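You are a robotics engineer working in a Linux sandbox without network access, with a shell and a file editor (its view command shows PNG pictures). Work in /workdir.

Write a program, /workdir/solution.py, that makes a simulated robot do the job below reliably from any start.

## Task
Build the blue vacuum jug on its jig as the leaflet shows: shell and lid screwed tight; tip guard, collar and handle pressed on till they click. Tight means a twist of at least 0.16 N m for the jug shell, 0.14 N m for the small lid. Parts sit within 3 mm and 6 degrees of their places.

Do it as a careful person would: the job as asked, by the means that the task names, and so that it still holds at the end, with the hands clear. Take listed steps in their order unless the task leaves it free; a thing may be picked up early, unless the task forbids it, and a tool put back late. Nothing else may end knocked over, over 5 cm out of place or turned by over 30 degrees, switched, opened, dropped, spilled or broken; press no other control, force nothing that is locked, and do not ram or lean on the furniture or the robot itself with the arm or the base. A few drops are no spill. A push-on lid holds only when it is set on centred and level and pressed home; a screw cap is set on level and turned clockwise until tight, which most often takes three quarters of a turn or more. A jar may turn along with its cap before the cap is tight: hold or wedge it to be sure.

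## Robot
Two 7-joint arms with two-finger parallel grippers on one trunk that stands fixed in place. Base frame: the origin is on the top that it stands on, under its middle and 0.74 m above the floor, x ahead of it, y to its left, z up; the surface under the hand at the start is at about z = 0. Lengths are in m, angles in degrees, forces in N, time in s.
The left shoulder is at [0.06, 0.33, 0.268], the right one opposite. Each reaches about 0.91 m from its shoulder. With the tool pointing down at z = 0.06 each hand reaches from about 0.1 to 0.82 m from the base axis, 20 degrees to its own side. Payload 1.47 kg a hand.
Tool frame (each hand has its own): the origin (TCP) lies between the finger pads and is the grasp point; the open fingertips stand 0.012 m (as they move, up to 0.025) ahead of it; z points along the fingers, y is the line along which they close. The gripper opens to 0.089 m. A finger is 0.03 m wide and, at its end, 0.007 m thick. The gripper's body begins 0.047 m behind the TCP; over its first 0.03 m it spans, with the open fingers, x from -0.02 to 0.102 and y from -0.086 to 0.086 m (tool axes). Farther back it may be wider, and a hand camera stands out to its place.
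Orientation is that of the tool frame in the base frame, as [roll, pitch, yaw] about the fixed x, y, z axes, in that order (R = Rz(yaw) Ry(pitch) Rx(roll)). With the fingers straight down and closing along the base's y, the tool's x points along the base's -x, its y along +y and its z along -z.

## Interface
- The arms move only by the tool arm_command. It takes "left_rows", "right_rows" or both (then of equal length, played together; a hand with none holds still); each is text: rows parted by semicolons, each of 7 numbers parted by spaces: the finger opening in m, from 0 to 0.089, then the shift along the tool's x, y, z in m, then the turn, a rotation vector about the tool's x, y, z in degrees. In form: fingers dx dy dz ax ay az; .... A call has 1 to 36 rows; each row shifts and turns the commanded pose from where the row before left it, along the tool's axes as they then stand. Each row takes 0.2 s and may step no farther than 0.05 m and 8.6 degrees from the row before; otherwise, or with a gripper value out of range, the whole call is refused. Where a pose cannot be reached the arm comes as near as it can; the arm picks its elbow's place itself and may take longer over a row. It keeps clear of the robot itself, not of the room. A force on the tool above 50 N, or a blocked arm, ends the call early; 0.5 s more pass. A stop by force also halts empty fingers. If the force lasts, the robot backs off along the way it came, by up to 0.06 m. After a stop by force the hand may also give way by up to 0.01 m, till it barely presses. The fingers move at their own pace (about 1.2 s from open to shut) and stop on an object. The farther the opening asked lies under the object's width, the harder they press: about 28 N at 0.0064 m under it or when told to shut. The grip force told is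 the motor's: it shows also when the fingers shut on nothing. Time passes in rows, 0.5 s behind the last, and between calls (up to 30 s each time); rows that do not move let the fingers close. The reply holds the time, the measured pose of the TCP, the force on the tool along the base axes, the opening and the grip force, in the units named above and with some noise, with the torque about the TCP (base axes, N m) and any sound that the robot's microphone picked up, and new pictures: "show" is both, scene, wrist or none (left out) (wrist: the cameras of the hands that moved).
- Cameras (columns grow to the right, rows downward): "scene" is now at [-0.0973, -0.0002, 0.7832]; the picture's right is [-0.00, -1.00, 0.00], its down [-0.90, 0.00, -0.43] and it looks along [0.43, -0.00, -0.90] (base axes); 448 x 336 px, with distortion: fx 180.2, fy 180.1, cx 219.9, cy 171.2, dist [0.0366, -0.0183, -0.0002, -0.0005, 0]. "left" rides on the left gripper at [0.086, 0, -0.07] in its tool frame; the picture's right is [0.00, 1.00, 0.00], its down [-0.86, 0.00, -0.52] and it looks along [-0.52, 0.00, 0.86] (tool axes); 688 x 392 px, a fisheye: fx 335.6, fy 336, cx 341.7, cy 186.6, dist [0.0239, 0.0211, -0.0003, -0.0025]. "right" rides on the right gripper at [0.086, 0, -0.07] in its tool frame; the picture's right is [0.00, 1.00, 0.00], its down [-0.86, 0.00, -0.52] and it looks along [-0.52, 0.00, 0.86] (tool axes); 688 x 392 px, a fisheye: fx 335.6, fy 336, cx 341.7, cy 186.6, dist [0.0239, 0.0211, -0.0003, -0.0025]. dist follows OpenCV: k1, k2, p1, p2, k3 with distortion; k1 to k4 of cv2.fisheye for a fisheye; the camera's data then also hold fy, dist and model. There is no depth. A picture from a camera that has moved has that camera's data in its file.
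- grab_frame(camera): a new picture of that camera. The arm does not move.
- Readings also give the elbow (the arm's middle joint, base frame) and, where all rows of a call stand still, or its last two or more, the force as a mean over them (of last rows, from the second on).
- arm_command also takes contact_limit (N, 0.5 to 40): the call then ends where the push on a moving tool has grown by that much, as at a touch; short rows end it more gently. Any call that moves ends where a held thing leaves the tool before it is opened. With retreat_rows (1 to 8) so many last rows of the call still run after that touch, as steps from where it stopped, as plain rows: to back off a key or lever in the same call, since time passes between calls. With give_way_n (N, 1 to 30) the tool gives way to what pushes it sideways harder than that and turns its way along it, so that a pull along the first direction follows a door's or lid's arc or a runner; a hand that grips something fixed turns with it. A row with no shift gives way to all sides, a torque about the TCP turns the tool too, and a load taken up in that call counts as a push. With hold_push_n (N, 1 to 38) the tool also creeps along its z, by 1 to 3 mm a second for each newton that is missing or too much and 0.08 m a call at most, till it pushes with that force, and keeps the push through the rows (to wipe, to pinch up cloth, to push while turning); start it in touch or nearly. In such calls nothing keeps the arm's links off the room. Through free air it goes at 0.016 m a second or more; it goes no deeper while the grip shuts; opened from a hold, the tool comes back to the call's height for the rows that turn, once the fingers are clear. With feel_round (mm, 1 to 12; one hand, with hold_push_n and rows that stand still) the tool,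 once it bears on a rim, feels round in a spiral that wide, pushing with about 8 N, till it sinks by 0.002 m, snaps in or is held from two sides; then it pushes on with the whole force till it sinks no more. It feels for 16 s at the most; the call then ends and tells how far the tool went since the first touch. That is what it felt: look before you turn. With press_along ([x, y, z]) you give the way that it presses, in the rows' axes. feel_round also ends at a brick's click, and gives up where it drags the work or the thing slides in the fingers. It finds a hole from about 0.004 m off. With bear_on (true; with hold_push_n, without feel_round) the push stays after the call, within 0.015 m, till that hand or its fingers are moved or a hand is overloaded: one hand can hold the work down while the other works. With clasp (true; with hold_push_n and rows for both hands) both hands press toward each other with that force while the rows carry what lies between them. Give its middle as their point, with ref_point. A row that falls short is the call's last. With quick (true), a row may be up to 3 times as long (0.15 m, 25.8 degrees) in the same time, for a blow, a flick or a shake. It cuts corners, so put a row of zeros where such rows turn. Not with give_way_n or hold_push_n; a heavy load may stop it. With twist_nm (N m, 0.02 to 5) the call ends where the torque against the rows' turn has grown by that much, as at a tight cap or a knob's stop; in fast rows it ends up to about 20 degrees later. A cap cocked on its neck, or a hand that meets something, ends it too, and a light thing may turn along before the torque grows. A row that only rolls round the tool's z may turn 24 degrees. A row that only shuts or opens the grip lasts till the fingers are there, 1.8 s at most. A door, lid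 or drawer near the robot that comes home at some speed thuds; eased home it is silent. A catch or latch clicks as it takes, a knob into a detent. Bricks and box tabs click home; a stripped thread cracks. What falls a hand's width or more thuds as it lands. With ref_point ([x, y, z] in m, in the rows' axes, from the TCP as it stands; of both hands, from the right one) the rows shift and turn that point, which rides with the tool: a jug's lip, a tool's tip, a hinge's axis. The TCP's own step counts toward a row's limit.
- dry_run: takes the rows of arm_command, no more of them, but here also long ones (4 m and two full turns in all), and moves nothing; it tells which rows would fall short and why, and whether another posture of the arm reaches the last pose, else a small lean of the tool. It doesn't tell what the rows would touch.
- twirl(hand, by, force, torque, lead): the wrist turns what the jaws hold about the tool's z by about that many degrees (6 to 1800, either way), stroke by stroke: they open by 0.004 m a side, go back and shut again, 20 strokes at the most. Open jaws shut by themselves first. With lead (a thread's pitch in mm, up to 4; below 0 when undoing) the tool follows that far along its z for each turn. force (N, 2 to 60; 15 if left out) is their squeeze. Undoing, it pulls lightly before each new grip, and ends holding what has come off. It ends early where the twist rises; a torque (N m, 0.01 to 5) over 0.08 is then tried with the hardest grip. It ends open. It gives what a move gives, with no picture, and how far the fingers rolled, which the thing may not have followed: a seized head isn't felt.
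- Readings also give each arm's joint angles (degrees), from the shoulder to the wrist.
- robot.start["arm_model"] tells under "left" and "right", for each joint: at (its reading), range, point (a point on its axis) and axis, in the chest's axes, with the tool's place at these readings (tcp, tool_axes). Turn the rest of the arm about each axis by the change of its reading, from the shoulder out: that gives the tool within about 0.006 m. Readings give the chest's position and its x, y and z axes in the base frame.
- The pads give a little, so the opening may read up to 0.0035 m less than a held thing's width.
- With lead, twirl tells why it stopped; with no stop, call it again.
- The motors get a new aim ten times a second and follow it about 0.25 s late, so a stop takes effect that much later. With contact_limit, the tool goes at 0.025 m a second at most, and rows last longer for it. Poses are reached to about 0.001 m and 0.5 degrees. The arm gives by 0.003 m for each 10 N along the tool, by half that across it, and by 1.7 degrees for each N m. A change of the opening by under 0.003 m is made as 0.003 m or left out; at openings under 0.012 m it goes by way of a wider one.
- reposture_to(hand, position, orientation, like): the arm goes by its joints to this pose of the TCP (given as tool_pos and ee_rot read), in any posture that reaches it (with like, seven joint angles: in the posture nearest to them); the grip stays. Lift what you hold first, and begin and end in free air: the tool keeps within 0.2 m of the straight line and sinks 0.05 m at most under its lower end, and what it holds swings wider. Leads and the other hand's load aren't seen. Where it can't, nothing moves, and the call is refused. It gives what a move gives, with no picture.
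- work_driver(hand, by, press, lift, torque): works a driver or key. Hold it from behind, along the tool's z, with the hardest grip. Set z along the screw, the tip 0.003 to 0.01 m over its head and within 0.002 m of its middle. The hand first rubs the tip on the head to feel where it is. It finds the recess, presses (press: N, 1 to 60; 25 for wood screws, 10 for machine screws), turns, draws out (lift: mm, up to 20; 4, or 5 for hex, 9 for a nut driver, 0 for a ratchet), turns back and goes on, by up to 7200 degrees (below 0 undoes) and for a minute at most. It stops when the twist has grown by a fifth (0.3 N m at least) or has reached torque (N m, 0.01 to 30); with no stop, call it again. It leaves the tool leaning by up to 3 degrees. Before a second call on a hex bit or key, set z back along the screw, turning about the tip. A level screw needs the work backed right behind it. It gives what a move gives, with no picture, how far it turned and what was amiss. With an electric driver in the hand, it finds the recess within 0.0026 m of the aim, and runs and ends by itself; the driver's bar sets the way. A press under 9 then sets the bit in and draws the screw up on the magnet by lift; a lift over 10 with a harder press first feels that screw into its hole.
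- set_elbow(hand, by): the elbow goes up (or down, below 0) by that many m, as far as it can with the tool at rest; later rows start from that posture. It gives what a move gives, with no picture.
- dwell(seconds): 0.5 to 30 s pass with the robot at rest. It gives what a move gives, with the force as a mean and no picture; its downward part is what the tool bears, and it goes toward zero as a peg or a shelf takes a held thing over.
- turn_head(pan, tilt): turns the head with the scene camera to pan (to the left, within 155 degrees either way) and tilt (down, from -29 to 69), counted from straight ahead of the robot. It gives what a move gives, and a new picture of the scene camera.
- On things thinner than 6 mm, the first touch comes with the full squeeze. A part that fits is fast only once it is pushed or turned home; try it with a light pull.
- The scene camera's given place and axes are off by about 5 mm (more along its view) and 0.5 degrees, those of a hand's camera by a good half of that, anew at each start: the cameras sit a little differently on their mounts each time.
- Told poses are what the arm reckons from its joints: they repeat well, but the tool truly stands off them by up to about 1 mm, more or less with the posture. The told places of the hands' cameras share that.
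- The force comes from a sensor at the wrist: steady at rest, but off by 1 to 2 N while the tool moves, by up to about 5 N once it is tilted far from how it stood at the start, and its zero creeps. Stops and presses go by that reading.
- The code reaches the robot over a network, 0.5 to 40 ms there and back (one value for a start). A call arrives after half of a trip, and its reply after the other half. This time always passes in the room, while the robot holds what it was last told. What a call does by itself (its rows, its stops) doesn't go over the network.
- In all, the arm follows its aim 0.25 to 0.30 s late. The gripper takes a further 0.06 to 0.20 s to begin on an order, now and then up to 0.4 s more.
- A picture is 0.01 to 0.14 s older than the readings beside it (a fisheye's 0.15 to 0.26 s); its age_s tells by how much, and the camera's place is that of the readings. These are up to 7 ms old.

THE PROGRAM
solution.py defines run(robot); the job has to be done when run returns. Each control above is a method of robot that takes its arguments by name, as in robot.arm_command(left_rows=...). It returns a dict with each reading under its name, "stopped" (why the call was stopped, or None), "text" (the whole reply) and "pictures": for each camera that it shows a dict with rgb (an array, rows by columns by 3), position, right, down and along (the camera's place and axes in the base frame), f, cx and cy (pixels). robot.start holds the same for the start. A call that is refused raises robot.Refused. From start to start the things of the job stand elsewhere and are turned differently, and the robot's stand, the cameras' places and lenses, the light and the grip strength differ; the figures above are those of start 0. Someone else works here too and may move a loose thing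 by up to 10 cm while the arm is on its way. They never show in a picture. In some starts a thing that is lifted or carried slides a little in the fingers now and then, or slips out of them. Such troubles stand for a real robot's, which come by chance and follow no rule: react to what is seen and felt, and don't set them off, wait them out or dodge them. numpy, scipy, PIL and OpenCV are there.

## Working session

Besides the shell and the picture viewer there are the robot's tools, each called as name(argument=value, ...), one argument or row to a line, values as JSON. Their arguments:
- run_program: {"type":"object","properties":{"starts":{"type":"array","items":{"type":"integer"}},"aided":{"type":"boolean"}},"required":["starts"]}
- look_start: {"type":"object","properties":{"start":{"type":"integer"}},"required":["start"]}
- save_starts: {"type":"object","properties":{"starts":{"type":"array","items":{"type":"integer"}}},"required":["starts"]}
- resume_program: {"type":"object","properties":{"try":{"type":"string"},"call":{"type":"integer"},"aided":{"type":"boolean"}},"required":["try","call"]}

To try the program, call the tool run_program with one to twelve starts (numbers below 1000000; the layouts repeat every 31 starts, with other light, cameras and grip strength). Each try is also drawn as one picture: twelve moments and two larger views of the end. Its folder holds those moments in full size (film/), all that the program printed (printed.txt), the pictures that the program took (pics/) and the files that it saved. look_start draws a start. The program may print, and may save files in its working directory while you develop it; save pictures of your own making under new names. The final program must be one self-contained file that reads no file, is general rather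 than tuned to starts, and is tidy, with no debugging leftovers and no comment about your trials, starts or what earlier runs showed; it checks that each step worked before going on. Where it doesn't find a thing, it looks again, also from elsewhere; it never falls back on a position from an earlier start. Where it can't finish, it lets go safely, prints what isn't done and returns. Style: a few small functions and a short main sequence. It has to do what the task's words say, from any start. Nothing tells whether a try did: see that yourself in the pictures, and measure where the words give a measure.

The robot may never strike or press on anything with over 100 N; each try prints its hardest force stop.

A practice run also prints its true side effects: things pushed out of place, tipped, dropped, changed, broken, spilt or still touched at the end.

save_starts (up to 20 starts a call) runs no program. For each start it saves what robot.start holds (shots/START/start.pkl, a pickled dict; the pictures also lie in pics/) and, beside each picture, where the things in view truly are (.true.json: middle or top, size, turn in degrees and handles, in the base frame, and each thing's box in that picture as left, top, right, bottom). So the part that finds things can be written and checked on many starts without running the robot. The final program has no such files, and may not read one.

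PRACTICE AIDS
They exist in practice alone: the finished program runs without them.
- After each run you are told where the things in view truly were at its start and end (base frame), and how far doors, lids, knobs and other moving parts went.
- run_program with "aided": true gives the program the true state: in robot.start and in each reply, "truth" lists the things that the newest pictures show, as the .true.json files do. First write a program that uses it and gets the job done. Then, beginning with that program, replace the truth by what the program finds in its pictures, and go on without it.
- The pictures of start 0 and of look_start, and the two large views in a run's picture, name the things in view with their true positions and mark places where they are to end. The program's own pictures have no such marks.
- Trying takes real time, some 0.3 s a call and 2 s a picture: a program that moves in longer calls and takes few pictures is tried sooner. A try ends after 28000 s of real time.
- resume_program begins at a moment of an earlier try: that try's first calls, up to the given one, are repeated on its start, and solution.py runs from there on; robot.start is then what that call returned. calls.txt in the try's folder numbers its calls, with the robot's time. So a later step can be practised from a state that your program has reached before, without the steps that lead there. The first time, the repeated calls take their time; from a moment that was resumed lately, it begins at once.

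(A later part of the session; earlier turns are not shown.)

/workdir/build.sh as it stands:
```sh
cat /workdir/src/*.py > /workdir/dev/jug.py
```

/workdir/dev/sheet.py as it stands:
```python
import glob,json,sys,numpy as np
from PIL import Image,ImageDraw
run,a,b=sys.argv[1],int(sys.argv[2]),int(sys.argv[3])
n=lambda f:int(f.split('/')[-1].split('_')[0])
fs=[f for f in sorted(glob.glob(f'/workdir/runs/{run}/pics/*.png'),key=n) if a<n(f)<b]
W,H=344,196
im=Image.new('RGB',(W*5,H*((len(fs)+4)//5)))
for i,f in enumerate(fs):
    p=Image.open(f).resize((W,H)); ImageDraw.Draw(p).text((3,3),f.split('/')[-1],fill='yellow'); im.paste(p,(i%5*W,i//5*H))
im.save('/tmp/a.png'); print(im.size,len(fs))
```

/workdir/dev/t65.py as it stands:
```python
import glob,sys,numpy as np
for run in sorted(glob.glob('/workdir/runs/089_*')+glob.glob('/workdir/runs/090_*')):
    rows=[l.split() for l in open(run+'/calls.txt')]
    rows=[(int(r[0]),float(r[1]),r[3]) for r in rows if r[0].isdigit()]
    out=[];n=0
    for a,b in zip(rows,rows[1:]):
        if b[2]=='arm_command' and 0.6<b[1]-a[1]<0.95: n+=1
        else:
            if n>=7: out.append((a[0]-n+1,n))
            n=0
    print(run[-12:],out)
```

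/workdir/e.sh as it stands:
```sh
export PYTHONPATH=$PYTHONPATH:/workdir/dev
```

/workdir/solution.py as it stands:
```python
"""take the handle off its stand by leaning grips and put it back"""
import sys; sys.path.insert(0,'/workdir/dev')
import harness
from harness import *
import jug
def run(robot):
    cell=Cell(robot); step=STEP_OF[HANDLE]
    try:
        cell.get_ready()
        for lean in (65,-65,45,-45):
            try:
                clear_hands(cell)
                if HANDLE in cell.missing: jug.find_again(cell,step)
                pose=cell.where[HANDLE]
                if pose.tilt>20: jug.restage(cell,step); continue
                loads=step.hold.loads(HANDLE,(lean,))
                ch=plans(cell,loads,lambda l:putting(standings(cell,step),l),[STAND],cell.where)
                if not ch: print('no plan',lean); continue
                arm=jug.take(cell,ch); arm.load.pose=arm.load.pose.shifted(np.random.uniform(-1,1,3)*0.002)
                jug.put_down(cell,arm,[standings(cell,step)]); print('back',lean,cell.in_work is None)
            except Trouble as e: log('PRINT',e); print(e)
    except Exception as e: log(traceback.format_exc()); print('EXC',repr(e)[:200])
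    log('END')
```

run_program(
  starts=[423,417,412,422],
  aided=true,
)

```text
start 423: the program ran to its end; ended at 323 s after 163 calls; force stops 0; side effects: none; picture: runs/092_start423/film.png
truly, at the start (base frame, m): small base cap middle [0.419, 0.516, 0.01], turned 102.0 degrees; rubber cushion middle [0.285, 0.578, 0.006], turned 25.0 degrees; glass liner middle [0.314, 0.457, 0.068], turned -5.0 degrees; neck gasket middle [0.222, 0.343, 0.006], turned 35.0 degrees; trim ring middle [0.297, -0.217, 0.002], turned -27.0 degrees; short strainer middle [0.408, 0.122, 0.021], turned -108.0 degrees; tip guard middle [0.225, 0.225, 0.006], turned 103.0 degrees; jug shell middle [0.381, 0.294, 0.042], turned 66.0 degrees; spout collar middle [0.406, 0.021, 0.018], turned 128.0 degrees; jug handle middle [0.415, -0.151, 0.064], turned 90.0 degrees; small lid middle [0.43, -0.271, 0.016], turned 55.0 degrees; leaflet middle [0.584, 0.11, 0.133], turned -90.0 degrees
truly, at the end (base frame, m): small base cap middle [0.419, 0.516, 0.01], turned 102.0 degrees; glass liner middle [0.314, 0.457, 0.068], turned -5.0 degrees; neck gasket middle [0.222, 0.343, 0.006], turned 35.0 degrees; trim ring middle [0.297, -0.217, 0.002], turned -27.0 degrees; short strainer middle [0.408, 0.122, 0.021], turned -108.0 degrees; tip guard middle [0.225, 0.225, 0.006], turned 103.0 degrees; jug shell middle [0.381, 0.294, 0.042], turned 66.0 degrees; spout collar middle [0.406, 0.021, 0.018], turned 128.0 degrees; jug handle middle [0.415, -0.151, 0.065], turned 90.0 degrees; small lid middle [0.43, -0.271, 0.016], turned 55.0 degrees; leaflet middle [0.584, 0.11, 0.133], turned -90.0 degrees
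no plan 65
no plan -65
it is not where it was
back -45 True

start 417: the program ran to its end; ended at 496 s after 297 calls; force stops 0; side effects: none; picture: runs/092_start417/film.png
truly, at the start (base frame, m): small base cap middle [0.325, 0.287, 0.01], turned -95.0 degrees; rubber cushion middle [0.165, 0.473, 0.006], turned 32.0 degrees; glass liner middle [0.414, 0.488, 0.068], turned -117.0 degrees; neck gasket middle [0.291, 0.561, 0.006], turned 89.0 degrees; trim ring middle [0.347, -0.375, 0.002], turned 138.0 degrees; short strainer middle [0.168, 0.203, 0.021], turned -24.0 degrees; tip guard middle [0.442, 0.233, 0.006], turned -170.0 degrees; jug shell middle [0.418, 0.104, 0.043], turned 28.0 degrees; spout collar middle [0.303, -0.059, 0.018], turned -126.0 degrees; jug handle middle [0.415, -0.151, 0.064], turned 90.0 degrees; small lid middle [0.12, -0.205, 0.016], turned 28.0 degrees; leaflet middle [0.584, 0.11, 0.133], turned -90.0 degrees
truly, at the end (base frame, m): small base cap middle [0.325, 0.287, 0.01], turned -95.0 degrees; rubber cushion middle [0.165, 0.473, 0.006], turned 32.0 degrees; glass liner middle [0.414, 0.488, 0.068], turned -117.0 degrees; neck gasket middle [0.291, 0.561, 0.006], turned 89.0 degrees; trim ring middle [0.347, -0.375, 0.002], turned 138.0 degrees; short strainer middle [0.168, 0.203, 0.021], turned -24.0 degrees; jug shell middle [0.418, 0.104, 0.043], turned 28.0 degrees; spout collar middle [0.303, -0.059, 0.018], turned -126.0 degrees; jug handle middle [0.415, -0.151, 0.065], turned 90.0 degrees; small lid middle [0.12, -0.205, 0.016], turned 28.0 degrees; leaflet middle [0.584, 0.11, 0.133], turned -90.0 degrees
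no plan 65
no plan -65
back 45 True
back -45 True

start 412: the program ran to its end; ended at 500 s after 282 calls; force stops 0; side effects: none; picture: runs/092_start412/film.png
truly, at the start (base frame, m): small base cap middle [0.102, 0.198, 0.01], turned 130.0 degrees; rubber cushion middle [0.223, 0.258, 0.006], turned -60.0 degrees; glass liner middle [0.569, 0.309, 0.068], turned 79.0 degrees; neck gasket middle [0.219, 0.163, 0.006], turned -162.0 degrees; trim ring middle [0.427, -0.102, 0.002], turned -85.0 degrees; short strainer middle [0.154, -0.038, 0.021], turned -137.0 degrees; tip guard middle [0.169, 0.023, 0.006], turned -11.0 degrees; jug shell middle [0.354, 0.103, 0.043], turned -143.0 degrees; spout collar middle [0.21, -0.403, 0.018], turned 124.0 degrees; jug handle middle [0.415, -0.251, 0.064], turned 90.0 degrees; small lid middle [0.193, -0.187, 0.016], turned 77.0 degrees; leaflet middle [0.585, -0.013, 0.133], turned -90.0 degrees
truly, at the end (base frame, m): small base cap middle [0.102, 0.198, 0.01], turned 130.0 degrees; rubber cushion middle [0.223, 0.258, 0.006], turned -60.0 degrees; glass liner middle [0.569, 0.309, 0.068], turned 79.0 degrees; neck gasket middle [0.219, 0.163, 0.006], turned -162.0 degrees; trim ring middle [0.427, -0.102, 0.002], turned -85.0 degrees; short strainer middle [0.154, -0.038, 0.021], turned -137.0 degrees; tip guard middle [0.169, 0.023, 0.006], turned -11.0 degrees; jug shell middle [0.354, 0.103, 0.043], turned -143.0 degrees; spout collar middle [0.21, -0.403, 0.018], turned 124.0 degrees; jug handle middle [0.416, -0.251, 0.065], turned 90.0 degrees; small lid middle [0.193, -0.187, 0.016], turned 77.0 degrees; leaflet middle [0.585, -0.013, 0.133], turned -90.0 degrees
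no plan 65
no plan -65
back 45 True
back -45 True

start 422: the program ran to its end; ended at 324 s after 180 calls; force stops 0; side effects: none; picture: runs/092_start422/film.png
truly, at the start (base frame, m): small base cap middle [0.252, 0.073, 0.01], turned 5.0 degrees; rubber cushion middle [0.486, 0.224, 0.006], turned 19.0 degrees; glass liner middle [0.141, 0.181, 0.068], turned 121.0 degrees; neck gasket middle [0.41, 0.267, 0.006], turned 7.0 degrees; trim ring middle [0.132, 0.011, 0.002], turned -1.0 degrees; short strainer middle [0.156, -0.098, 0.021], turned 61.0 degrees; tip guard middle [0.377, -0.036, 0.006], turned -102.0 degrees; jug shell middle [0.403, 0.095, 0.042], turned 67.0 degrees; spout collar middle [0.395, -0.224, 0.018], turned -126.0 degrees; jug handle middle [0.415, -0.351, 0.064], turned 90.0 degrees; small lid middle [0.224, -0.289, 0.016], turned 11.0 degrees; leaflet middle [0.584, -0.09, 0.133], turned -90.0 degrees
truly, at the end (base frame, m): small base cap middle [0.252, 0.073, 0.01], turned 5.0 degrees; rubber cushion middle [0.486, 0.224, 0.006], turned 19.0 degrees; glass liner middle [0.141, 0.181, 0.068], turned 121.0 degrees; neck gasket middle [0.41, 0.267, 0.006], turned 7.0 degrees; trim ring middle [0.132, 0.011, 0.002], turned -1.0 degrees; short strainer middle [0.156, -0.098, 0.021], turned 61.0 degrees; jug shell middle [0.403, 0.095, 0.042], turned 67.0 degrees; spout collar middle [0.395, -0.224, 0.018], turned -126.0 degrees; jug handle middle [0.415, -0.351, 0.065], turned 90.0 degrees; small lid middle [0.224, -0.289, 0.016], turned 11.0 degrees; leaflet middle [0.584, -0.09, 0.133], turned -90.0 degrees
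no plan 65
no plan -65
back 45 True
back -45 True
```

```bash
cd /workdir && cp dev/final_candidate2.py solution.py; for r in runs/092*; do echo $r; grep -E "lower|watch|PRINT" $r/log.txt | cut -c1-150 | awk '{ if ($3=="lower") printf "%s ", $4; else print "\n" $0 }'; done; grep -h "press_along" runs/092_start417/log.txt | head -8 | cut -c1-330
```

```text
runs/092_start412

120  327s watch_handle [] [ 415.4 -253.3   59.8] t0.2 y89.0 | err [1.4 6.  0.3] truth t0 y90.0
10.5 10.6 10.5 10.5 10.2 10.3 10.2 10.3 10.5 10.5 10.3 10.5 10.3 10.1 10.0 10.3 10.3 10.2 10.1 10.1 10.2 10.2 10.1 10.1 10.3 10.1 10.3 10.3 10.1 10.2 9.9 0.5 
272  583s watch_handle [0.78, 0.8, 0.45, 0.81, 0.81, 0.92, 0.93, 0.94] [ 413.9 -262.1   62.6] t2.2 y88.8 | err [ 0.7 -1.6  2. ] truth t2 y90.0
2.8 runs/092_start417

108  280s watch_handle [] [ 416.2 -150.7   60.5] t0.2 y89.7 | err [-0.7  5.5  0. ] truth t0 y90.0
10.0 10.0 10.1 10.1 9.8 10.0 10.0 10.1 9.9 9.9 9.8 9.8 9.9 9.9 9.9 9.9 9.8 9.7 9.8 9.8 9.5 9.4 9.8 9.8 9.6 9.6 9.5 9.5 9.7 9.7 9.5 9.5 9.3 9.5 9.6 9.5 9.4 9.2 9.5 0.6 
286  582s watch_handle [0.74, 0.55, nan, 0.7, 0.76, 0.88, 0.78, 0.86] [ 419.9 -148.2   65. ] t1.6 y88.0 | err [2.  0.2 1.5] truth t2 y90.0
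1.8 runs/092_start422

118  294s watch_handle [0.52, 0.52, 0.76, 0.89] [ 413.5 -348.8   59. ] t1.7 y91.6 | err [1.2 0.4 0.5] truth t0 y91.0
1.0 
160  368s watch_handle [0.68, 0.76, 0.84, 0.46, 0.81, 0.89, 0.91, 0.85] [ 416.  -350.7   60.6] t0.4 y90.2 | err [ 1.1 -0.1  1.1] truth t0 y90.0
12.1 12.2 1.4 runs/092_start423

 93  262s PRINT it is not where it was

154  380s watch_handle [0.83, 0.75, nan, 0.59, 0.72, 0.81, 0.92, 0.8] [ 415.1 -153.1   62.3] t0.3 y90.3 | err [1.2 0.3 0.8] truth t0 y90.0
0.7 113  289s    . arm r 13 {'hold_push_n': 2.5, 'press_along': [0.70710725141239, -7.778171838546529e-08, 0.7071072938387841]} 233.8 [0.417, -0.1335, 0.1442] [-180.0, 45.0, 89.8] q7 -31.7 F [-0.1, 0.4, 2.3] M [-0.01, 0.06, -0.04] w 0.0153 15.9 
114  292s    . arm r 8 {'hold_push_n': 1, 'give_way_n': 1, 'press_along': [0.70710725141239, -7.778171838546529e-08, 0.7071072938387841]} 235.9 [0.4169, -0.1334, 0.1442] [-180.0, 45.1, 89.8] q7 -31.7 F [0.4, -0.2, -0.1] M [-0.03, 0.04, -0.03] w 0.0153 16.2 
120  300s    . arm r 13 {'hold_push_n': 2.5, 'press_along': [0.70710725141239, -7.778171841482327e-08, 0.7071072938387841]} 243.9 [0.4159, -0.1343, 0.1442] [180.0, 45.1, 89.7] q7 -31.5 F [0.6, -0.2, 2.8] M [-0.07, 0.07, -0.06] w 0.0153 15.8 
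121  303s    . arm r 8 {'hold_push_n': 1, 'give_way_n': 1, 'press_along': [0.70710725141239, -7.778171841482327e-08, 0.7071072938387841]} 246.0 [0.4158, -0.1342, 0.1442] [180.0, 45.1, 89.8] q7 -31.6 F [0.5, -0.1, -0.2] M [-0.03, 0.03, -0.03] w 0.0153 16.5 
127  312s    . arm r 13 {'hold_push_n': 2.5, 'press_along': [0.7071072514123897, -7.778171843343443e-08, 0.7071072938387843]} 254.0 [0.4176, -0.1353, 0.144] [180.0, 45.0, 89.7] q7 -31.7 F [0.4, -0.5, 2.6] M [-0.06, 0.05, -0.05] w 0.0153 16.6 
128  314s    . arm r 8 {'hold_push_n': 1, 'give_way_n': 1, 'press_along': [0.7071072514123897, -7.778171843343443e-08, 0.7071072938387843]} 256.1 [0.4178, -0.1362, 0.1442] [-180.0, 45.1, 89.7] q7 -31.7 F [0.5, -0.1, -0.3] M [-0.06, 0.04, -0.04] w 0.0153 16.0 
134  323s    . arm r 13 {'hold_push_n': 2.5, 'press_along': [0.7071072514123896, -7.77817184003881e-08, 0.7071072938387845]} 264.1 [0.4172, -0.1317, 0.1443] [-180.0, 45.1, 89.7] q7 -31.5 F [0.1, -0.4, 2.8] M [-0.05, 0.05, -0.04] w 0.0153 16.3 
135  325s    . arm r 8 {'hold_push_n': 1, 'give_way_n': 1, 'press_along': [0.7071072514123896, -7.77817184003881e-08, 0.7071072938387845]} 266.2 [0.4172, -0.1317, 0.1443] [-180.0, 45.1, 89.8] q7 -31.5 F [0.3, -0.2, 0.2] M [-0.01, 0.03, -0.03] w 0.0153 16.2 
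```

```bash
cd /workdir && sh build.sh && awk 'length>120' dev/jug.py; cp dev/jug.py solution.py && cp dev/jug.py dev/final_candidate3.py; grep -n "^import\|^from" solution.py; grep -c "open(" solution.py
```

```text
6:import contextlib
7:import itertools
8:import math
9:import warnings
10:from dataclasses import dataclass, field, replace
11:from functools import cached_property
13:import cv2
14:import numpy as np
15:from scipy.interpolate import PchipInterpolator
16:from scipy.sparse.csgraph import dijkstra
17:from scipy.spatial.transform import Rotation
0
```

run_program(
  starts=[424,425,426,427,428,429,430,431,432,433,434,435],
)

```text
start 424: the program ran to its end; ended at 956 s after 645 calls; force stops 0; side effects: none; picture: runs/093_start424/film.png
truly, at the start (base frame, m): small base cap middle [0.252, 0.292, 0.01], turned 51.0 degrees; rubber cushion middle [0.431, 0.109, 0.006], turned -125.0 degrees; glass liner middle [0.405, 0.38, 0.072], turned -90.0 degrees; neck gasket middle [0.239, 0.398, 0.006], turned 20.0 degrees; trim ring middle [0.091, -0.187, 0.002], turned -130.0 degrees; short strainer middle [0.255, -0.007, 0.021], turned -92.0 degrees; tip guard middle [0.35, 0.249, 0.006], turned -159.0 degrees; jug shell middle [0.439, 0.576, 0.043], turned 76.0 degrees; spout collar middle [0.372, -0.27, 0.018], turned -164.0 degrees; jug handle middle [0.415, -0.151, 0.064], turned 90.0 degrees; small lid middle [0.14, 0.106, 0.016], turned -95.0 degrees; leaflet middle [0.584, 0.11, 0.133], turned -90.0 degrees
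truly, at the end (base frame, m): small base cap middle [0.28, 0.11, 0.022], turned -35.0 degrees; trim ring middle [0.28, 0.11, 0.146], turned -132.0 degrees; jug shell middle [0.28, 0.11, 0.092], turned -180.0 degrees; spout collar middle [0.28, 0.111, 0.167], turned -90.0 degrees; jug handle middle [0.28, 0.168, 0.132], turned -90.0 degrees; small lid middle [0.28, 0.117, 0.188], turned -89.0 degrees; leaflet middle [0.584, 0.11, 0.133], turned -90.0 degrees
moving the shell to a free place
moving the trim ring to a free place
the jug is built

start 425: the program ran to its end; ended at 937 s after 644 calls; force stops 0; side effects: none; picture: runs/093_start425/film.png
truly, at the start (base frame, m): small base cap middle [0.383, 0.045, 0.01], turned 6.0 degrees; rubber cushion middle [0.33, -0.203, 0.006], turned 36.0 degrees; glass liner middle [0.31, 0.341, 0.068], turned -23.0 degrees; neck gasket middle [0.512, 0.184, 0.006], turned 98.0 degrees; trim ring middle [0.135, 0.009, 0.002], turned -107.0 degrees; short strainer middle [0.443, -0.252, 0.021], turned 108.0 degrees; tip guard middle [0.456, 0.118, 0.006], turned 20.0 degrees; jug shell middle [0.142, 0.142, 0.043], turned -162.0 degrees; spout collar middle [0.217, -0.258, 0.018], turned 26.0 degrees; jug handle middle [0.415, -0.351, 0.064], turned 90.0 degrees; small lid middle [0.343, -0.41, 0.016], turned -162.0 degrees; leaflet middle [0.584, -0.09, 0.133], turned -90.0 degrees
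truly, at the end (base frame, m): small base cap middle [0.28, -0.09, 0.022], turned -35.0 degrees; glass liner middle [0.28, -0.09, 0.094], turned -87.0 degrees; neck gasket middle [0.28, -0.089, 0.159], turned 61.0 degrees; trim ring middle [0.28, -0.09, 0.146], turned -107.0 degrees; short strainer middle [0.281, -0.089, 0.15], turned 111.0 degrees; jug shell middle [0.28, -0.09, 0.092], turned 44.0 degrees; spout collar middle [0.28, -0.089, 0.167], turned -92.0 degrees; jug handle middle [0.282, -0.032, 0.132], turned -92.0 degrees; small lid middle [0.28, -0.083, 0.188], turned -89.0 degrees
moving the shell to a free place
moving the shell to a free place
the handle is fast, though the picture does not show it quite in its place
the jug is built

start 426: the program ran to its end; ended at 912 s after 634 calls; force stops 0; side effects: none; picture: runs/093_start426/film.png
truly, at the start (base frame, m): small base cap middle [0.205, 0.259, 0.01], turned -157.0 degrees; rubber cushion middle [0.399, 0.476, 0.006], turned -155.0 degrees; glass liner middle [0.405, 0.38, 0.072], turned -90.0 degrees; neck gasket middle [0.4, 0.212, 0.006], turned 100.0 degrees; trim ring middle [0.214, -0.008, 0.002], turned 166.0 degrees; short strainer middle [0.142, -0.093, 0.021], turned 91.0 degrees; tip guard middle [0.338, 0.263, 0.006], turned 40.0 degrees; jug shell middle [0.439, 0.069, 0.042], turned 37.0 degrees; spout collar middle [0.349, -0.287, 0.018], turned 152.0 degrees; jug handle middle [0.415, -0.151, 0.064], turned 90.0 degrees; small lid middle [0.175, -0.233, 0.016], turned -56.0 degrees; leaflet middle [0.584, 0.11, 0.133], turned -90.0 degrees
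truly, at the end (base frame, m): small base cap middle [0.28, 0.11, 0.022], turned -155.0 degrees; trim ring middle [0.28, 0.11, 0.147], turned -177.0 degrees; jug shell middle [0.28, 0.11, 0.092], turned 63.0 degrees; spout collar middle [0.28, 0.111, 0.167], turned -100.0 degrees; jug handle middle [0.29, 0.167, 0.132], turned -100.0 degrees; small lid middle [0.28, 0.117, 0.188], turned -89.0 degrees; leaflet middle [0.584, 0.11, 0.133], turned -90.0 degrees
moving the shell to a free place
moving the shell to a free place
the jug is built

start 427: the program ran to its end; ended at 1032 s after 713 calls; force stops 0; side effects: none; picture: runs/093_start427/film.png
truly, at the start (base frame, m): small base cap middle [0.125, 0.197, 0.01], turned -49.0 degrees; rubber cushion middle [0.265, 0.346, 0.006], turned -64.0 degrees; glass liner middle [0.486, 0.422, 0.068], turned 45.0 degrees; neck gasket middle [0.239, 0.496, 0.006], turned -129.0 degrees; trim ring middle [0.549, -0.272, 0.002], turned 138.0 degrees; short strainer middle [0.313, -0.181, 0.021], turned -88.0 degrees; tip guard middle [0.164, 0.004, 0.006], turned 144.0 degrees; jug shell middle [0.333, 0.141, 0.043], turned -123.0 degrees; spout collar middle [0.415, 0.005, 0.018], turned -81.0 degrees; jug handle middle [0.415, -0.251, 0.064], turned 90.0 degrees; small lid middle [0.34, -0.334, 0.016], turned -117.0 degrees; leaflet middle [0.574, 0.058, 0.133], turned -92.0 degrees
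truly, at the end (base frame, m): small base cap middle [0.28, 0.01, 0.022], turned -95.0 degrees; trim ring middle [0.28, 0.01, 0.146], turned -163.0 degrees; short strainer middle [0.28, 0.011, 0.15], turned -83.0 degrees; jug shell middle [0.28, 0.01, 0.092], turned 98.0 degrees; spout collar middle [0.28, 0.011, 0.167], turned -89.0 degrees; jug handle middle [0.279, 0.068, 0.132], turned -89.0 degrees; small lid middle [0.28, 0.017, 0.188], turned -89.0 degrees
moving the cushion to a free place
moving the shell to a free place
moving the base cap to a free place
collar: the left hand did not get there (stopped in row 3 (left hand): the held thing left the tool; the commanded pose is now the measured one)
the jug is built

start 428: the program ran to its end; ended at 1552 s after 1047 calls; force stops 0; side effects: none; picture: runs/093_start428/film.png
truly, at the start (base frame, m): small base cap middle [0.14, 0.008, 0.01], turned 47.0 degrees; rubber cushion middle [0.33, 0.249, 0.006], turned 158.0 degrees; glass liner middle [0.141, 0.165, 0.068], turned -117.0 degrees; neck gasket middle [0.526, 0.219, 0.006], turned 48.0 degrees; trim ring middle [0.14, -0.15, 0.002], turned -24.0 degrees; short strainer middle [0.185, -0.371, 0.021], turned -133.0 degrees; tip guard middle [0.409, -0.033, 0.006], turned -110.0 degrees; jug shell middle [0.308, 0.055, 0.043], turned -139.0 degrees; spout collar middle [0.34, -0.214, 0.018], turned 24.0 degrees; jug handle middle [0.415, -0.351, 0.064], turned 90.0 degrees; small lid middle [0.415, -0.484, 0.016], turned -143.0 degrees; leaflet middle [0.584, -0.09, 0.133], turned -90.0 degrees
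truly, at the end (base frame, m): small base cap middle [0.28, -0.09, 0.022], turned 25.0 degrees; trim ring middle [0.28, -0.09, 0.146], turned -23.0 degrees; jug shell middle [0.28, -0.09, 0.092], turned 70.0 degrees; spout collar middle [0.28, -0.089, 0.167], turned -89.0 degrees; jug handle middle [0.279, -0.032, 0.132], turned -89.0 degrees; small lid middle [0.28, -0.083, 0.188], turned -88.0 degrees
moving the shell to a free place
moving the strainer to a free place
strainer: the right hand did not get there (stopped (right hand): the held thing left the tool; the commanded pose is now the measured one)
moving the strainer to a free place
moving the strainer to a free place
handle: the right hand did not get there (stopped (right hand): the held thing left the tool; the commanded pose is now the measured one)
moving the handle to a free place
moving the handle to a free place
the jug is built

start 429: the program ran to its end; ended at 1356 s after 868 calls; force stops 0; side effects: none; picture: runs/093_start429/film.png
truly, at the start (base frame, m): small base cap middle [0.095, 0.125, 0.01], turned -117.0 degrees; rubber cushion middle [0.176, 0.354, 0.006], turned -30.0 degrees; glass liner middle [0.405, 0.28, 0.072], turned -90.0 degrees; neck gasket middle [0.28, 0.372, 0.006], turned -160.0 degrees; trim ring middle [0.125, -0.051, 0.002], turned -100.0 degrees; short strainer middle [0.137, -0.207, 0.021], turned -161.0 degrees; tip guard middle [0.421, 0.127, 0.006], turned 21.0 degrees; jug shell middle [0.332, 0.153, 0.068], turned -115.0 degrees; spout collar middle [0.416, -0.13, 0.018], turned -127.0 degrees; jug handle middle [0.415, -0.251, 0.064], turned 90.0 degrees; small lid middle [0.235, -0.145, 0.016], turned 105.0 degrees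; leaflet middle [0.584, 0.035, 0.133], turned -90.0 degrees
truly, at the end (base frame, m): small base cap middle [0.28, 0.01, 0.022], turned 85.0 degrees; trim ring middle [0.28, 0.009, 0.146], turned -161.0 degrees; jug shell middle [0.28, 0.01, 0.092], turned 33.0 degrees; spout collar middle [0.28, 0.011, 0.167], turned -90.0 degrees; jug handle middle [0.28, 0.068, 0.132], turned -90.0 degrees; small lid middle [0.28, 0.017, 0.188], turned -88.0 degrees
moving the cushion to a free place
moving the strainer to a free place
cushion: the left hand did not get there (stopped (left hand): the held thing left the tool; the commanded pose is now the measured one)
gasket: the left hand did not get there (stopped (left hand): the held thing left the tool; the commanded pose is now the measured one)
shell: the right hand did not get there (stopped in row 4 (right hand): the held thing left the tool; the commanded pose is now the measured one)
moving the shell to a free place
the jug is built

start 430: the program ran to its end; ended at 949 s after 657 calls; force stops 0; side effects: none; picture: runs/093_start430/film.png
truly, at the start (base frame, m): small base cap middle [0.198, 0.053, 0.01], turned 107.0 degrees; rubber cushion middle [0.5, 0.165, 0.006], turned -131.0 degrees; glass liner middle [0.367, 0.392, 0.068], turned -155.0 degrees; neck gasket middle [0.332, 0.15, 0.006], turned -158.0 degrees; trim ring middle [0.223, -0.291, 0.002], turned -35.0 degrees; short strainer middle [0.156, -0.121, 0.021], turned -73.0 degrees; tip guard middle [0.159, 0.205, 0.006], turned -105.0 degrees; jug shell middle [0.423, -0.003, 0.043], turned 9.0 degrees; spout collar middle [0.399, -0.155, 0.018], turned 82.0 degrees; jug handle middle [0.415, -0.351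, 0.064], turned 90.0 degrees; small lid middle [0.26, -0.411, 0.016], turned 1.0 degrees; leaflet middle [0.584, -0.09, 0.133], turned -90.0 degrees
truly, at the end (base frame, m): small base cap middle [0.28, -0.09, 0.022], turned 85.0 degrees; trim ring middle [0.28, -0.09, 0.146], turned -67.0 degrees; short strainer middle [0.281, -0.089, 0.15], turned -44.0 degrees; jug shell middle [0.28, -0.09, 0.092], turned 112.0 degrees; spout collar middle [0.28, -0.089, 0.167], turned -90.0 degrees; jug handle middle [0.28, -0.032, 0.132], turned -90.0 degrees; small lid middle [0.28, -0.083, 0.188], turned -88.0 degrees
moving the cushion to a free place
moving the shell to a free place
the tip guard is fast, though the picture does not show it quite in its place
the jug is built

start 431: the program ran to its end; ended at 2641 s after 1750 calls; force stops 2, the hardest at 50 N; side effects: none; picture: runs/093_start431/film.png
truly, at the start (base frame, m): small base cap middle [0.117, -0.037, 0.01], turned -170.0 degrees; rubber cushion middle [0.405, 0.07, 0.006], turned 83.0 degrees; glass liner middle [0.316, 0.103, 0.068], turned 160.0 degrees; neck gasket middle [0.301, 0.191, 0.006], turned -106.0 degrees; trim ring middle [0.387, -0.225, 0.002], turned 157.0 degrees; short strainer middle [0.222, -0.23, 0.021], turned -155.0 degrees; tip guard middle [0.212, 0.012, 0.006], turned -108.0 degrees; jug shell middle [0.093, 0.174, 0.043], turned 165.0 degrees; spout collar middle [0.416, -0.097, 0.018], turned -64.0 degrees; jug handle middle [0.415, -0.351, 0.064], turned 90.0 degrees; small lid middle [0.307, -0.459, 0.016], turned 5.0 degrees; leaflet middle [0.584, -0.09, 0.133], turned -90.0 degrees
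truly, at the end (base frame, m): small base cap middle [0.53, -0.338, 0.012], turned 177.0 degrees; rubber cushion middle [0.405, 0.07, 0.006], turned 83.0 degrees; glass liner middle [0.316, 0.103, 0.068], turned 160.0 degrees; neck gasket middle [0.301, 0.191, 0.006], turned -106.0 degrees; trim ring middle [0.387, -0.225, 0.002], turned 157.0 degrees; short strainer middle [0.222, -0.23, 0.021], turned -155.0 degrees; tip guard middle [0.473, -0.36, 0.007], turned 147.0 degrees; jug shell middle [0.32, 0.36, 0.068], turned 41.0 degrees; spout collar middle [0.416, -0.097, 0.018], turned -64.0 degrees; jug handle middle [0.413, -0.351, 0.065], turned 86.0 degrees; small lid middle [0.307, -0.459, 0.016], turned 5.0 degrees
moving the shell to a free place
tip guard: the left hand did not get there (stopped (left hand): the held thing left the tool; the commanded pose is now the measured one)
tip guard: it stays 6 mm too high
tip guard: it stays 6 mm too high
tip guard: it stays 5 mm too high
tip guard: it does not click
tip guard: it stays 5 mm too high
tip guard: the right hand did not get there (stopped in row 1 (right hand): the force on the tool passed its limit at 50 N (the readings are from after the stop); the commanded pose is now the measured one)
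tip guard: the right hand did not get there (stopped (right hand): the held thing left the tool; the commanded pose is now the measured one)
tip guard: it stays 5 mm too high
tip guard: the right hand did not get there (stopped in row 1 (right hand): the force on the tool passed its limit at 50 N (the readings are from after the stop); the commanded pose is now the measured one)
tip guard: the right hand did not get there (it touches something)
tip guard: the right hand did not get there (it fell short)
drawing the tip guard into the open
moving the tip guard to a free place
tip guard: the right hand did not get there (it met something beside the part)
moving the tip guard to a free place
tip guard: the right hand did not get there (it met something beside the part)
moving the tip guard to a free place
tip guard: the right hand did not get there (it met something beside the part)
moving the tip guard to a free place
tip guard: the right hand did not get there (it met something beside the part)
moving the tip guard to a free place
tip guard: the right hand did not get there (it met something beside the part)
giving up: the tip guard does not go on
not done: tip guard, cushion, liner, gasket, shell, trim ring, collar, handle, strainer, lid

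start 432: the program ran to its end; ended at 950 s after 669 calls; force stops 0; side effects: none; picture: runs/093_start432/film.png
truly, at the start (base frame, m): small base cap middle [0.141, 0.021, 0.01], turned -76.0 degrees; rubber cushion middle [0.195, 0.373, 0.006], turned -171.0 degrees; glass liner middle [0.47, 0.324, 0.068], turned 14.0 degrees; neck gasket middle [0.172, 0.153, 0.006], turned 4.0 degrees; trim ring middle [0.353, -0.399, 0.002], turned 177.0 degrees; short strainer middle [0.399, -0.028, 0.021], turned 172.0 degrees; tip guard middle [0.234, 0.241, 0.006], turned -113.0 degrees; jug shell middle [0.403, 0.154, 0.043], turned -14.0 degrees; spout collar middle [0.362, -0.127, 0.018], turned -113.0 degrees; jug handle middle [0.415, -0.251, 0.064], turned 90.0 degrees; small lid middle [0.178, -0.132, 0.016], turned -116.0 degrees; leaflet middle [0.584, 0.01, 0.133], turned -90.0 degrees
truly, at the end (base frame, m): small base cap middle [0.28, 0.01, 0.022], turned -94.0 degrees; trim ring middle [0.28, 0.01, 0.146], turned -123.0 degrees; jug shell middle [0.28, 0.01, 0.092], turned 12.0 degrees; spout collar middle [0.28, 0.011, 0.167], turned -88.0 degrees; jug handle middle [0.278, 0.068, 0.132], turned -88.0 degrees; small lid middle [0.28, 0.017, 0.188], turned -88.0 degrees
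moving the cushion to a free place
moving the shell to a free place
the tip guard is fast, though the picture does not show it quite in its place
collar: the right hand did not get there (stopped in row 3 (right hand): the held thing left the tool; the commanded pose is now the measured one)
the jug is built

start 433: the program ran to its end; ended at 1254 s after 824 calls; force stops 0; side effects: none; picture: runs/093_start433/film.png
truly, at the start (base frame, m): small base cap middle [0.087, 0.091, 0.01], turned -180.0 degrees; rubber cushion middle [0.201, 0.27, 0.006], turned 27.0 degrees; glass liner middle [0.375, -0.01, 0.044], turned 102.0 degrees; neck gasket middle [0.266, 0.384, 0.006], turned 33.0 degrees; trim ring middle [0.184, 0.109, 0.002], turned 162.0 degrees; short strainer middle [0.502, -0.27, 0.021], turned 69.0 degrees; tip guard middle [0.424, 0.392, 0.006], turned -144.0 degrees; jug shell middle [0.315, 0.146, 0.043], turned -169.0 degrees; spout collar middle [0.274, -0.209, 0.018], turned 84.0 degrees; jug handle middle [0.365, -0.301, 0.064], turned 90.0 degrees; small lid middle [0.265, -0.323, 0.016], turned 153.0 degrees; leaflet middle [0.52, -0.007, 0.133], turned -92.0 degrees
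truly, at the end (base frame, m): small base cap middle [0.23, -0.04, 0.022], turned 145.0 degrees; trim ring middle [0.23, -0.04, 0.146], turned 164.0 degrees; jug shell middle [0.23, -0.04, 0.092], turned -103.0 degrees; spout collar middle [0.23, -0.039, 0.167], turned -91.0 degrees; jug handle middle [0.231, 0.018, 0.132], turned -91.0 degrees; small lid middle [0.23, -0.033, 0.188], turned -87.0 degrees
moving the liner to a free place
moving the shell to a free place
moving the strainer to a free place
strainer: the right hand did not get there (stopped in row 3 (right hand): the held thing left the tool; the commanded pose is now the measured one)
moving the strainer to a free place
strainer: it is not where it was
moving the lid to a free place
the jug is built

start 434: the program ran to its end; ended at 1013 s after 684 calls; force stops 0; side effects: none; picture: runs/093_start434/film.png
truly, at the start (base frame, m): small base cap middle [0.16, 0.216, 0.01], turned -117.0 degrees; rubber cushion middle [0.395, -0.102, 0.006], turned -141.0 degrees; glass liner middle [0.225, 0.063, 0.068], turned -109.0 degrees; neck gasket middle [0.329, 0.274, 0.006], turned 102.0 degrees; trim ring middle [0.103, -0.168, 0.002], turned -49.0 degrees; short strainer middle [0.126, -0.071, 0.021], turned 15.0 degrees; tip guard middle [0.19, -0.008, 0.006], turned -40.0 degrees; jug shell middle [0.393, 0.097, 0.043], turned 67.0 degrees; spout collar middle [0.326, -0.294, 0.018], turned 28.0 degrees; jug handle middle [0.415, -0.351, 0.064], turned 90.0 degrees; small lid middle [0.364, -0.434, 0.016], turned 177.0 degrees; leaflet middle [0.584, -0.09, 0.133], turned -90.0 degrees
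truly, at the end (base frame, m): small base cap middle [0.28, -0.09, 0.022], turned -155.0 degrees; trim ring middle [0.28, -0.09, 0.146], turned -172.0 degrees; jug shell middle [0.28, -0.09, 0.092], turned -155.0 degrees; spout collar middle [0.28, -0.089, 0.167], turned -90.0 degrees; jug handle middle [0.28, -0.032, 0.132], turned -90.0 degrees; small lid middle [0.28, -0.083, 0.188], turned -89.0 degrees
moving the shell to a free place
moving the base cap to a free place
trim ring: there is no way to it
trim ring: there is no way to it
moving the trim ring to a free place
the jug is built

start 435: the program ran to its end; ended at 1029 s after 729 calls; force stops 1, the hardest at 50 N; side effects: none; picture: runs/093_start435/film.png
truly, at the start (base frame, m): small base cap middle [0.163, -0.002, 0.01], turned 58.0 degrees; rubber cushion middle [0.286, 0.254, 0.006], turned 0.0 degrees; glass liner middle [0.398, 0.279, 0.068], turned 47.0 degrees; neck gasket middle [0.221, 0.381, 0.006], turned -89.0 degrees; trim ring middle [0.083, 0.211, 0.002], turned -74.0 degrees; short strainer middle [0.365, -0.067, 0.021], turned 26.0 degrees; tip guard middle [0.258, 0.305, 0.006], turned -119.0 degrees; jug shell middle [0.431, 0.091, 0.042], turned 51.0 degrees; spout collar middle [0.155, -0.128, 0.018], turned 179.0 degrees; jug handle middle [0.415, -0.151, 0.064], turned 90.0 degrees; small lid middle [0.398, -0.268, 0.016], turned -138.0 degrees; leaflet middle [0.584, 0.11, 0.133], turned -90.0 degrees
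truly, at the end (base frame, m): small base cap middle [0.28, 0.11, 0.022], turned 85.0 degrees; trim ring middle [0.28, 0.11, 0.146], turned -46.0 degrees; short strainer middle [0.281, 0.11, 0.15], turned 54.0 degrees; jug shell middle [0.28, 0.11, 0.092], turned -97.0 degrees; spout collar middle [0.28, 0.111, 0.167], turned -89.0 degrees; jug handle middle [0.279, 0.168, 0.132], turned -89.0 degrees; small lid middle [0.28, 0.117, 0.188], turned -88.0 degrees; leaflet middle [0.584, 0.11, 0.133], turned -90.0 degrees
moving the tip guard to a free place
moving the shell to a free place
moving the shell to a free place
moving the trim ring to a free place
the handle is fast, though the picture does not show it quite in its place
the jug is built
```

```bash
cd /workdir; . ./e.sh; sed -i 's/089_\*/093_*/; s/+glob.glob(.\/workdir\/runs\/090_\*.)//' dev/t65.py; python dev/t65.py; python dev/sheet.py 093_start426 380 760
```

```text
093_start424 [(389, 23), (620, 18)]
093_start425 [(395, 22), (621, 17)]
093_start426 [(382, 26), (613, 14)]
093_start427 [(238, 9), (253, 8), (432, 24), (599, 8), (686, 20)]
093_start428 [(592, 27), (1022, 19)]
093_start429 [(611, 26), (757, 8), (843, 10)]
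093_start430 [(382, 23), (549, 7), (632, 19)]
093_start431 [(785, 15), (807, 13), (1051, 10), (1311, 13)]
093_start432 [(388, 24), (553, 7), (644, 19)]
093_start433 [(578, 21), (800, 17)]
093_start434 [(380, 22), (569, 7), (656, 17)]
093_start435 [(296, 7), (471, 21), (609, 9), (704, 18)]
(1720, 1176) 29
```

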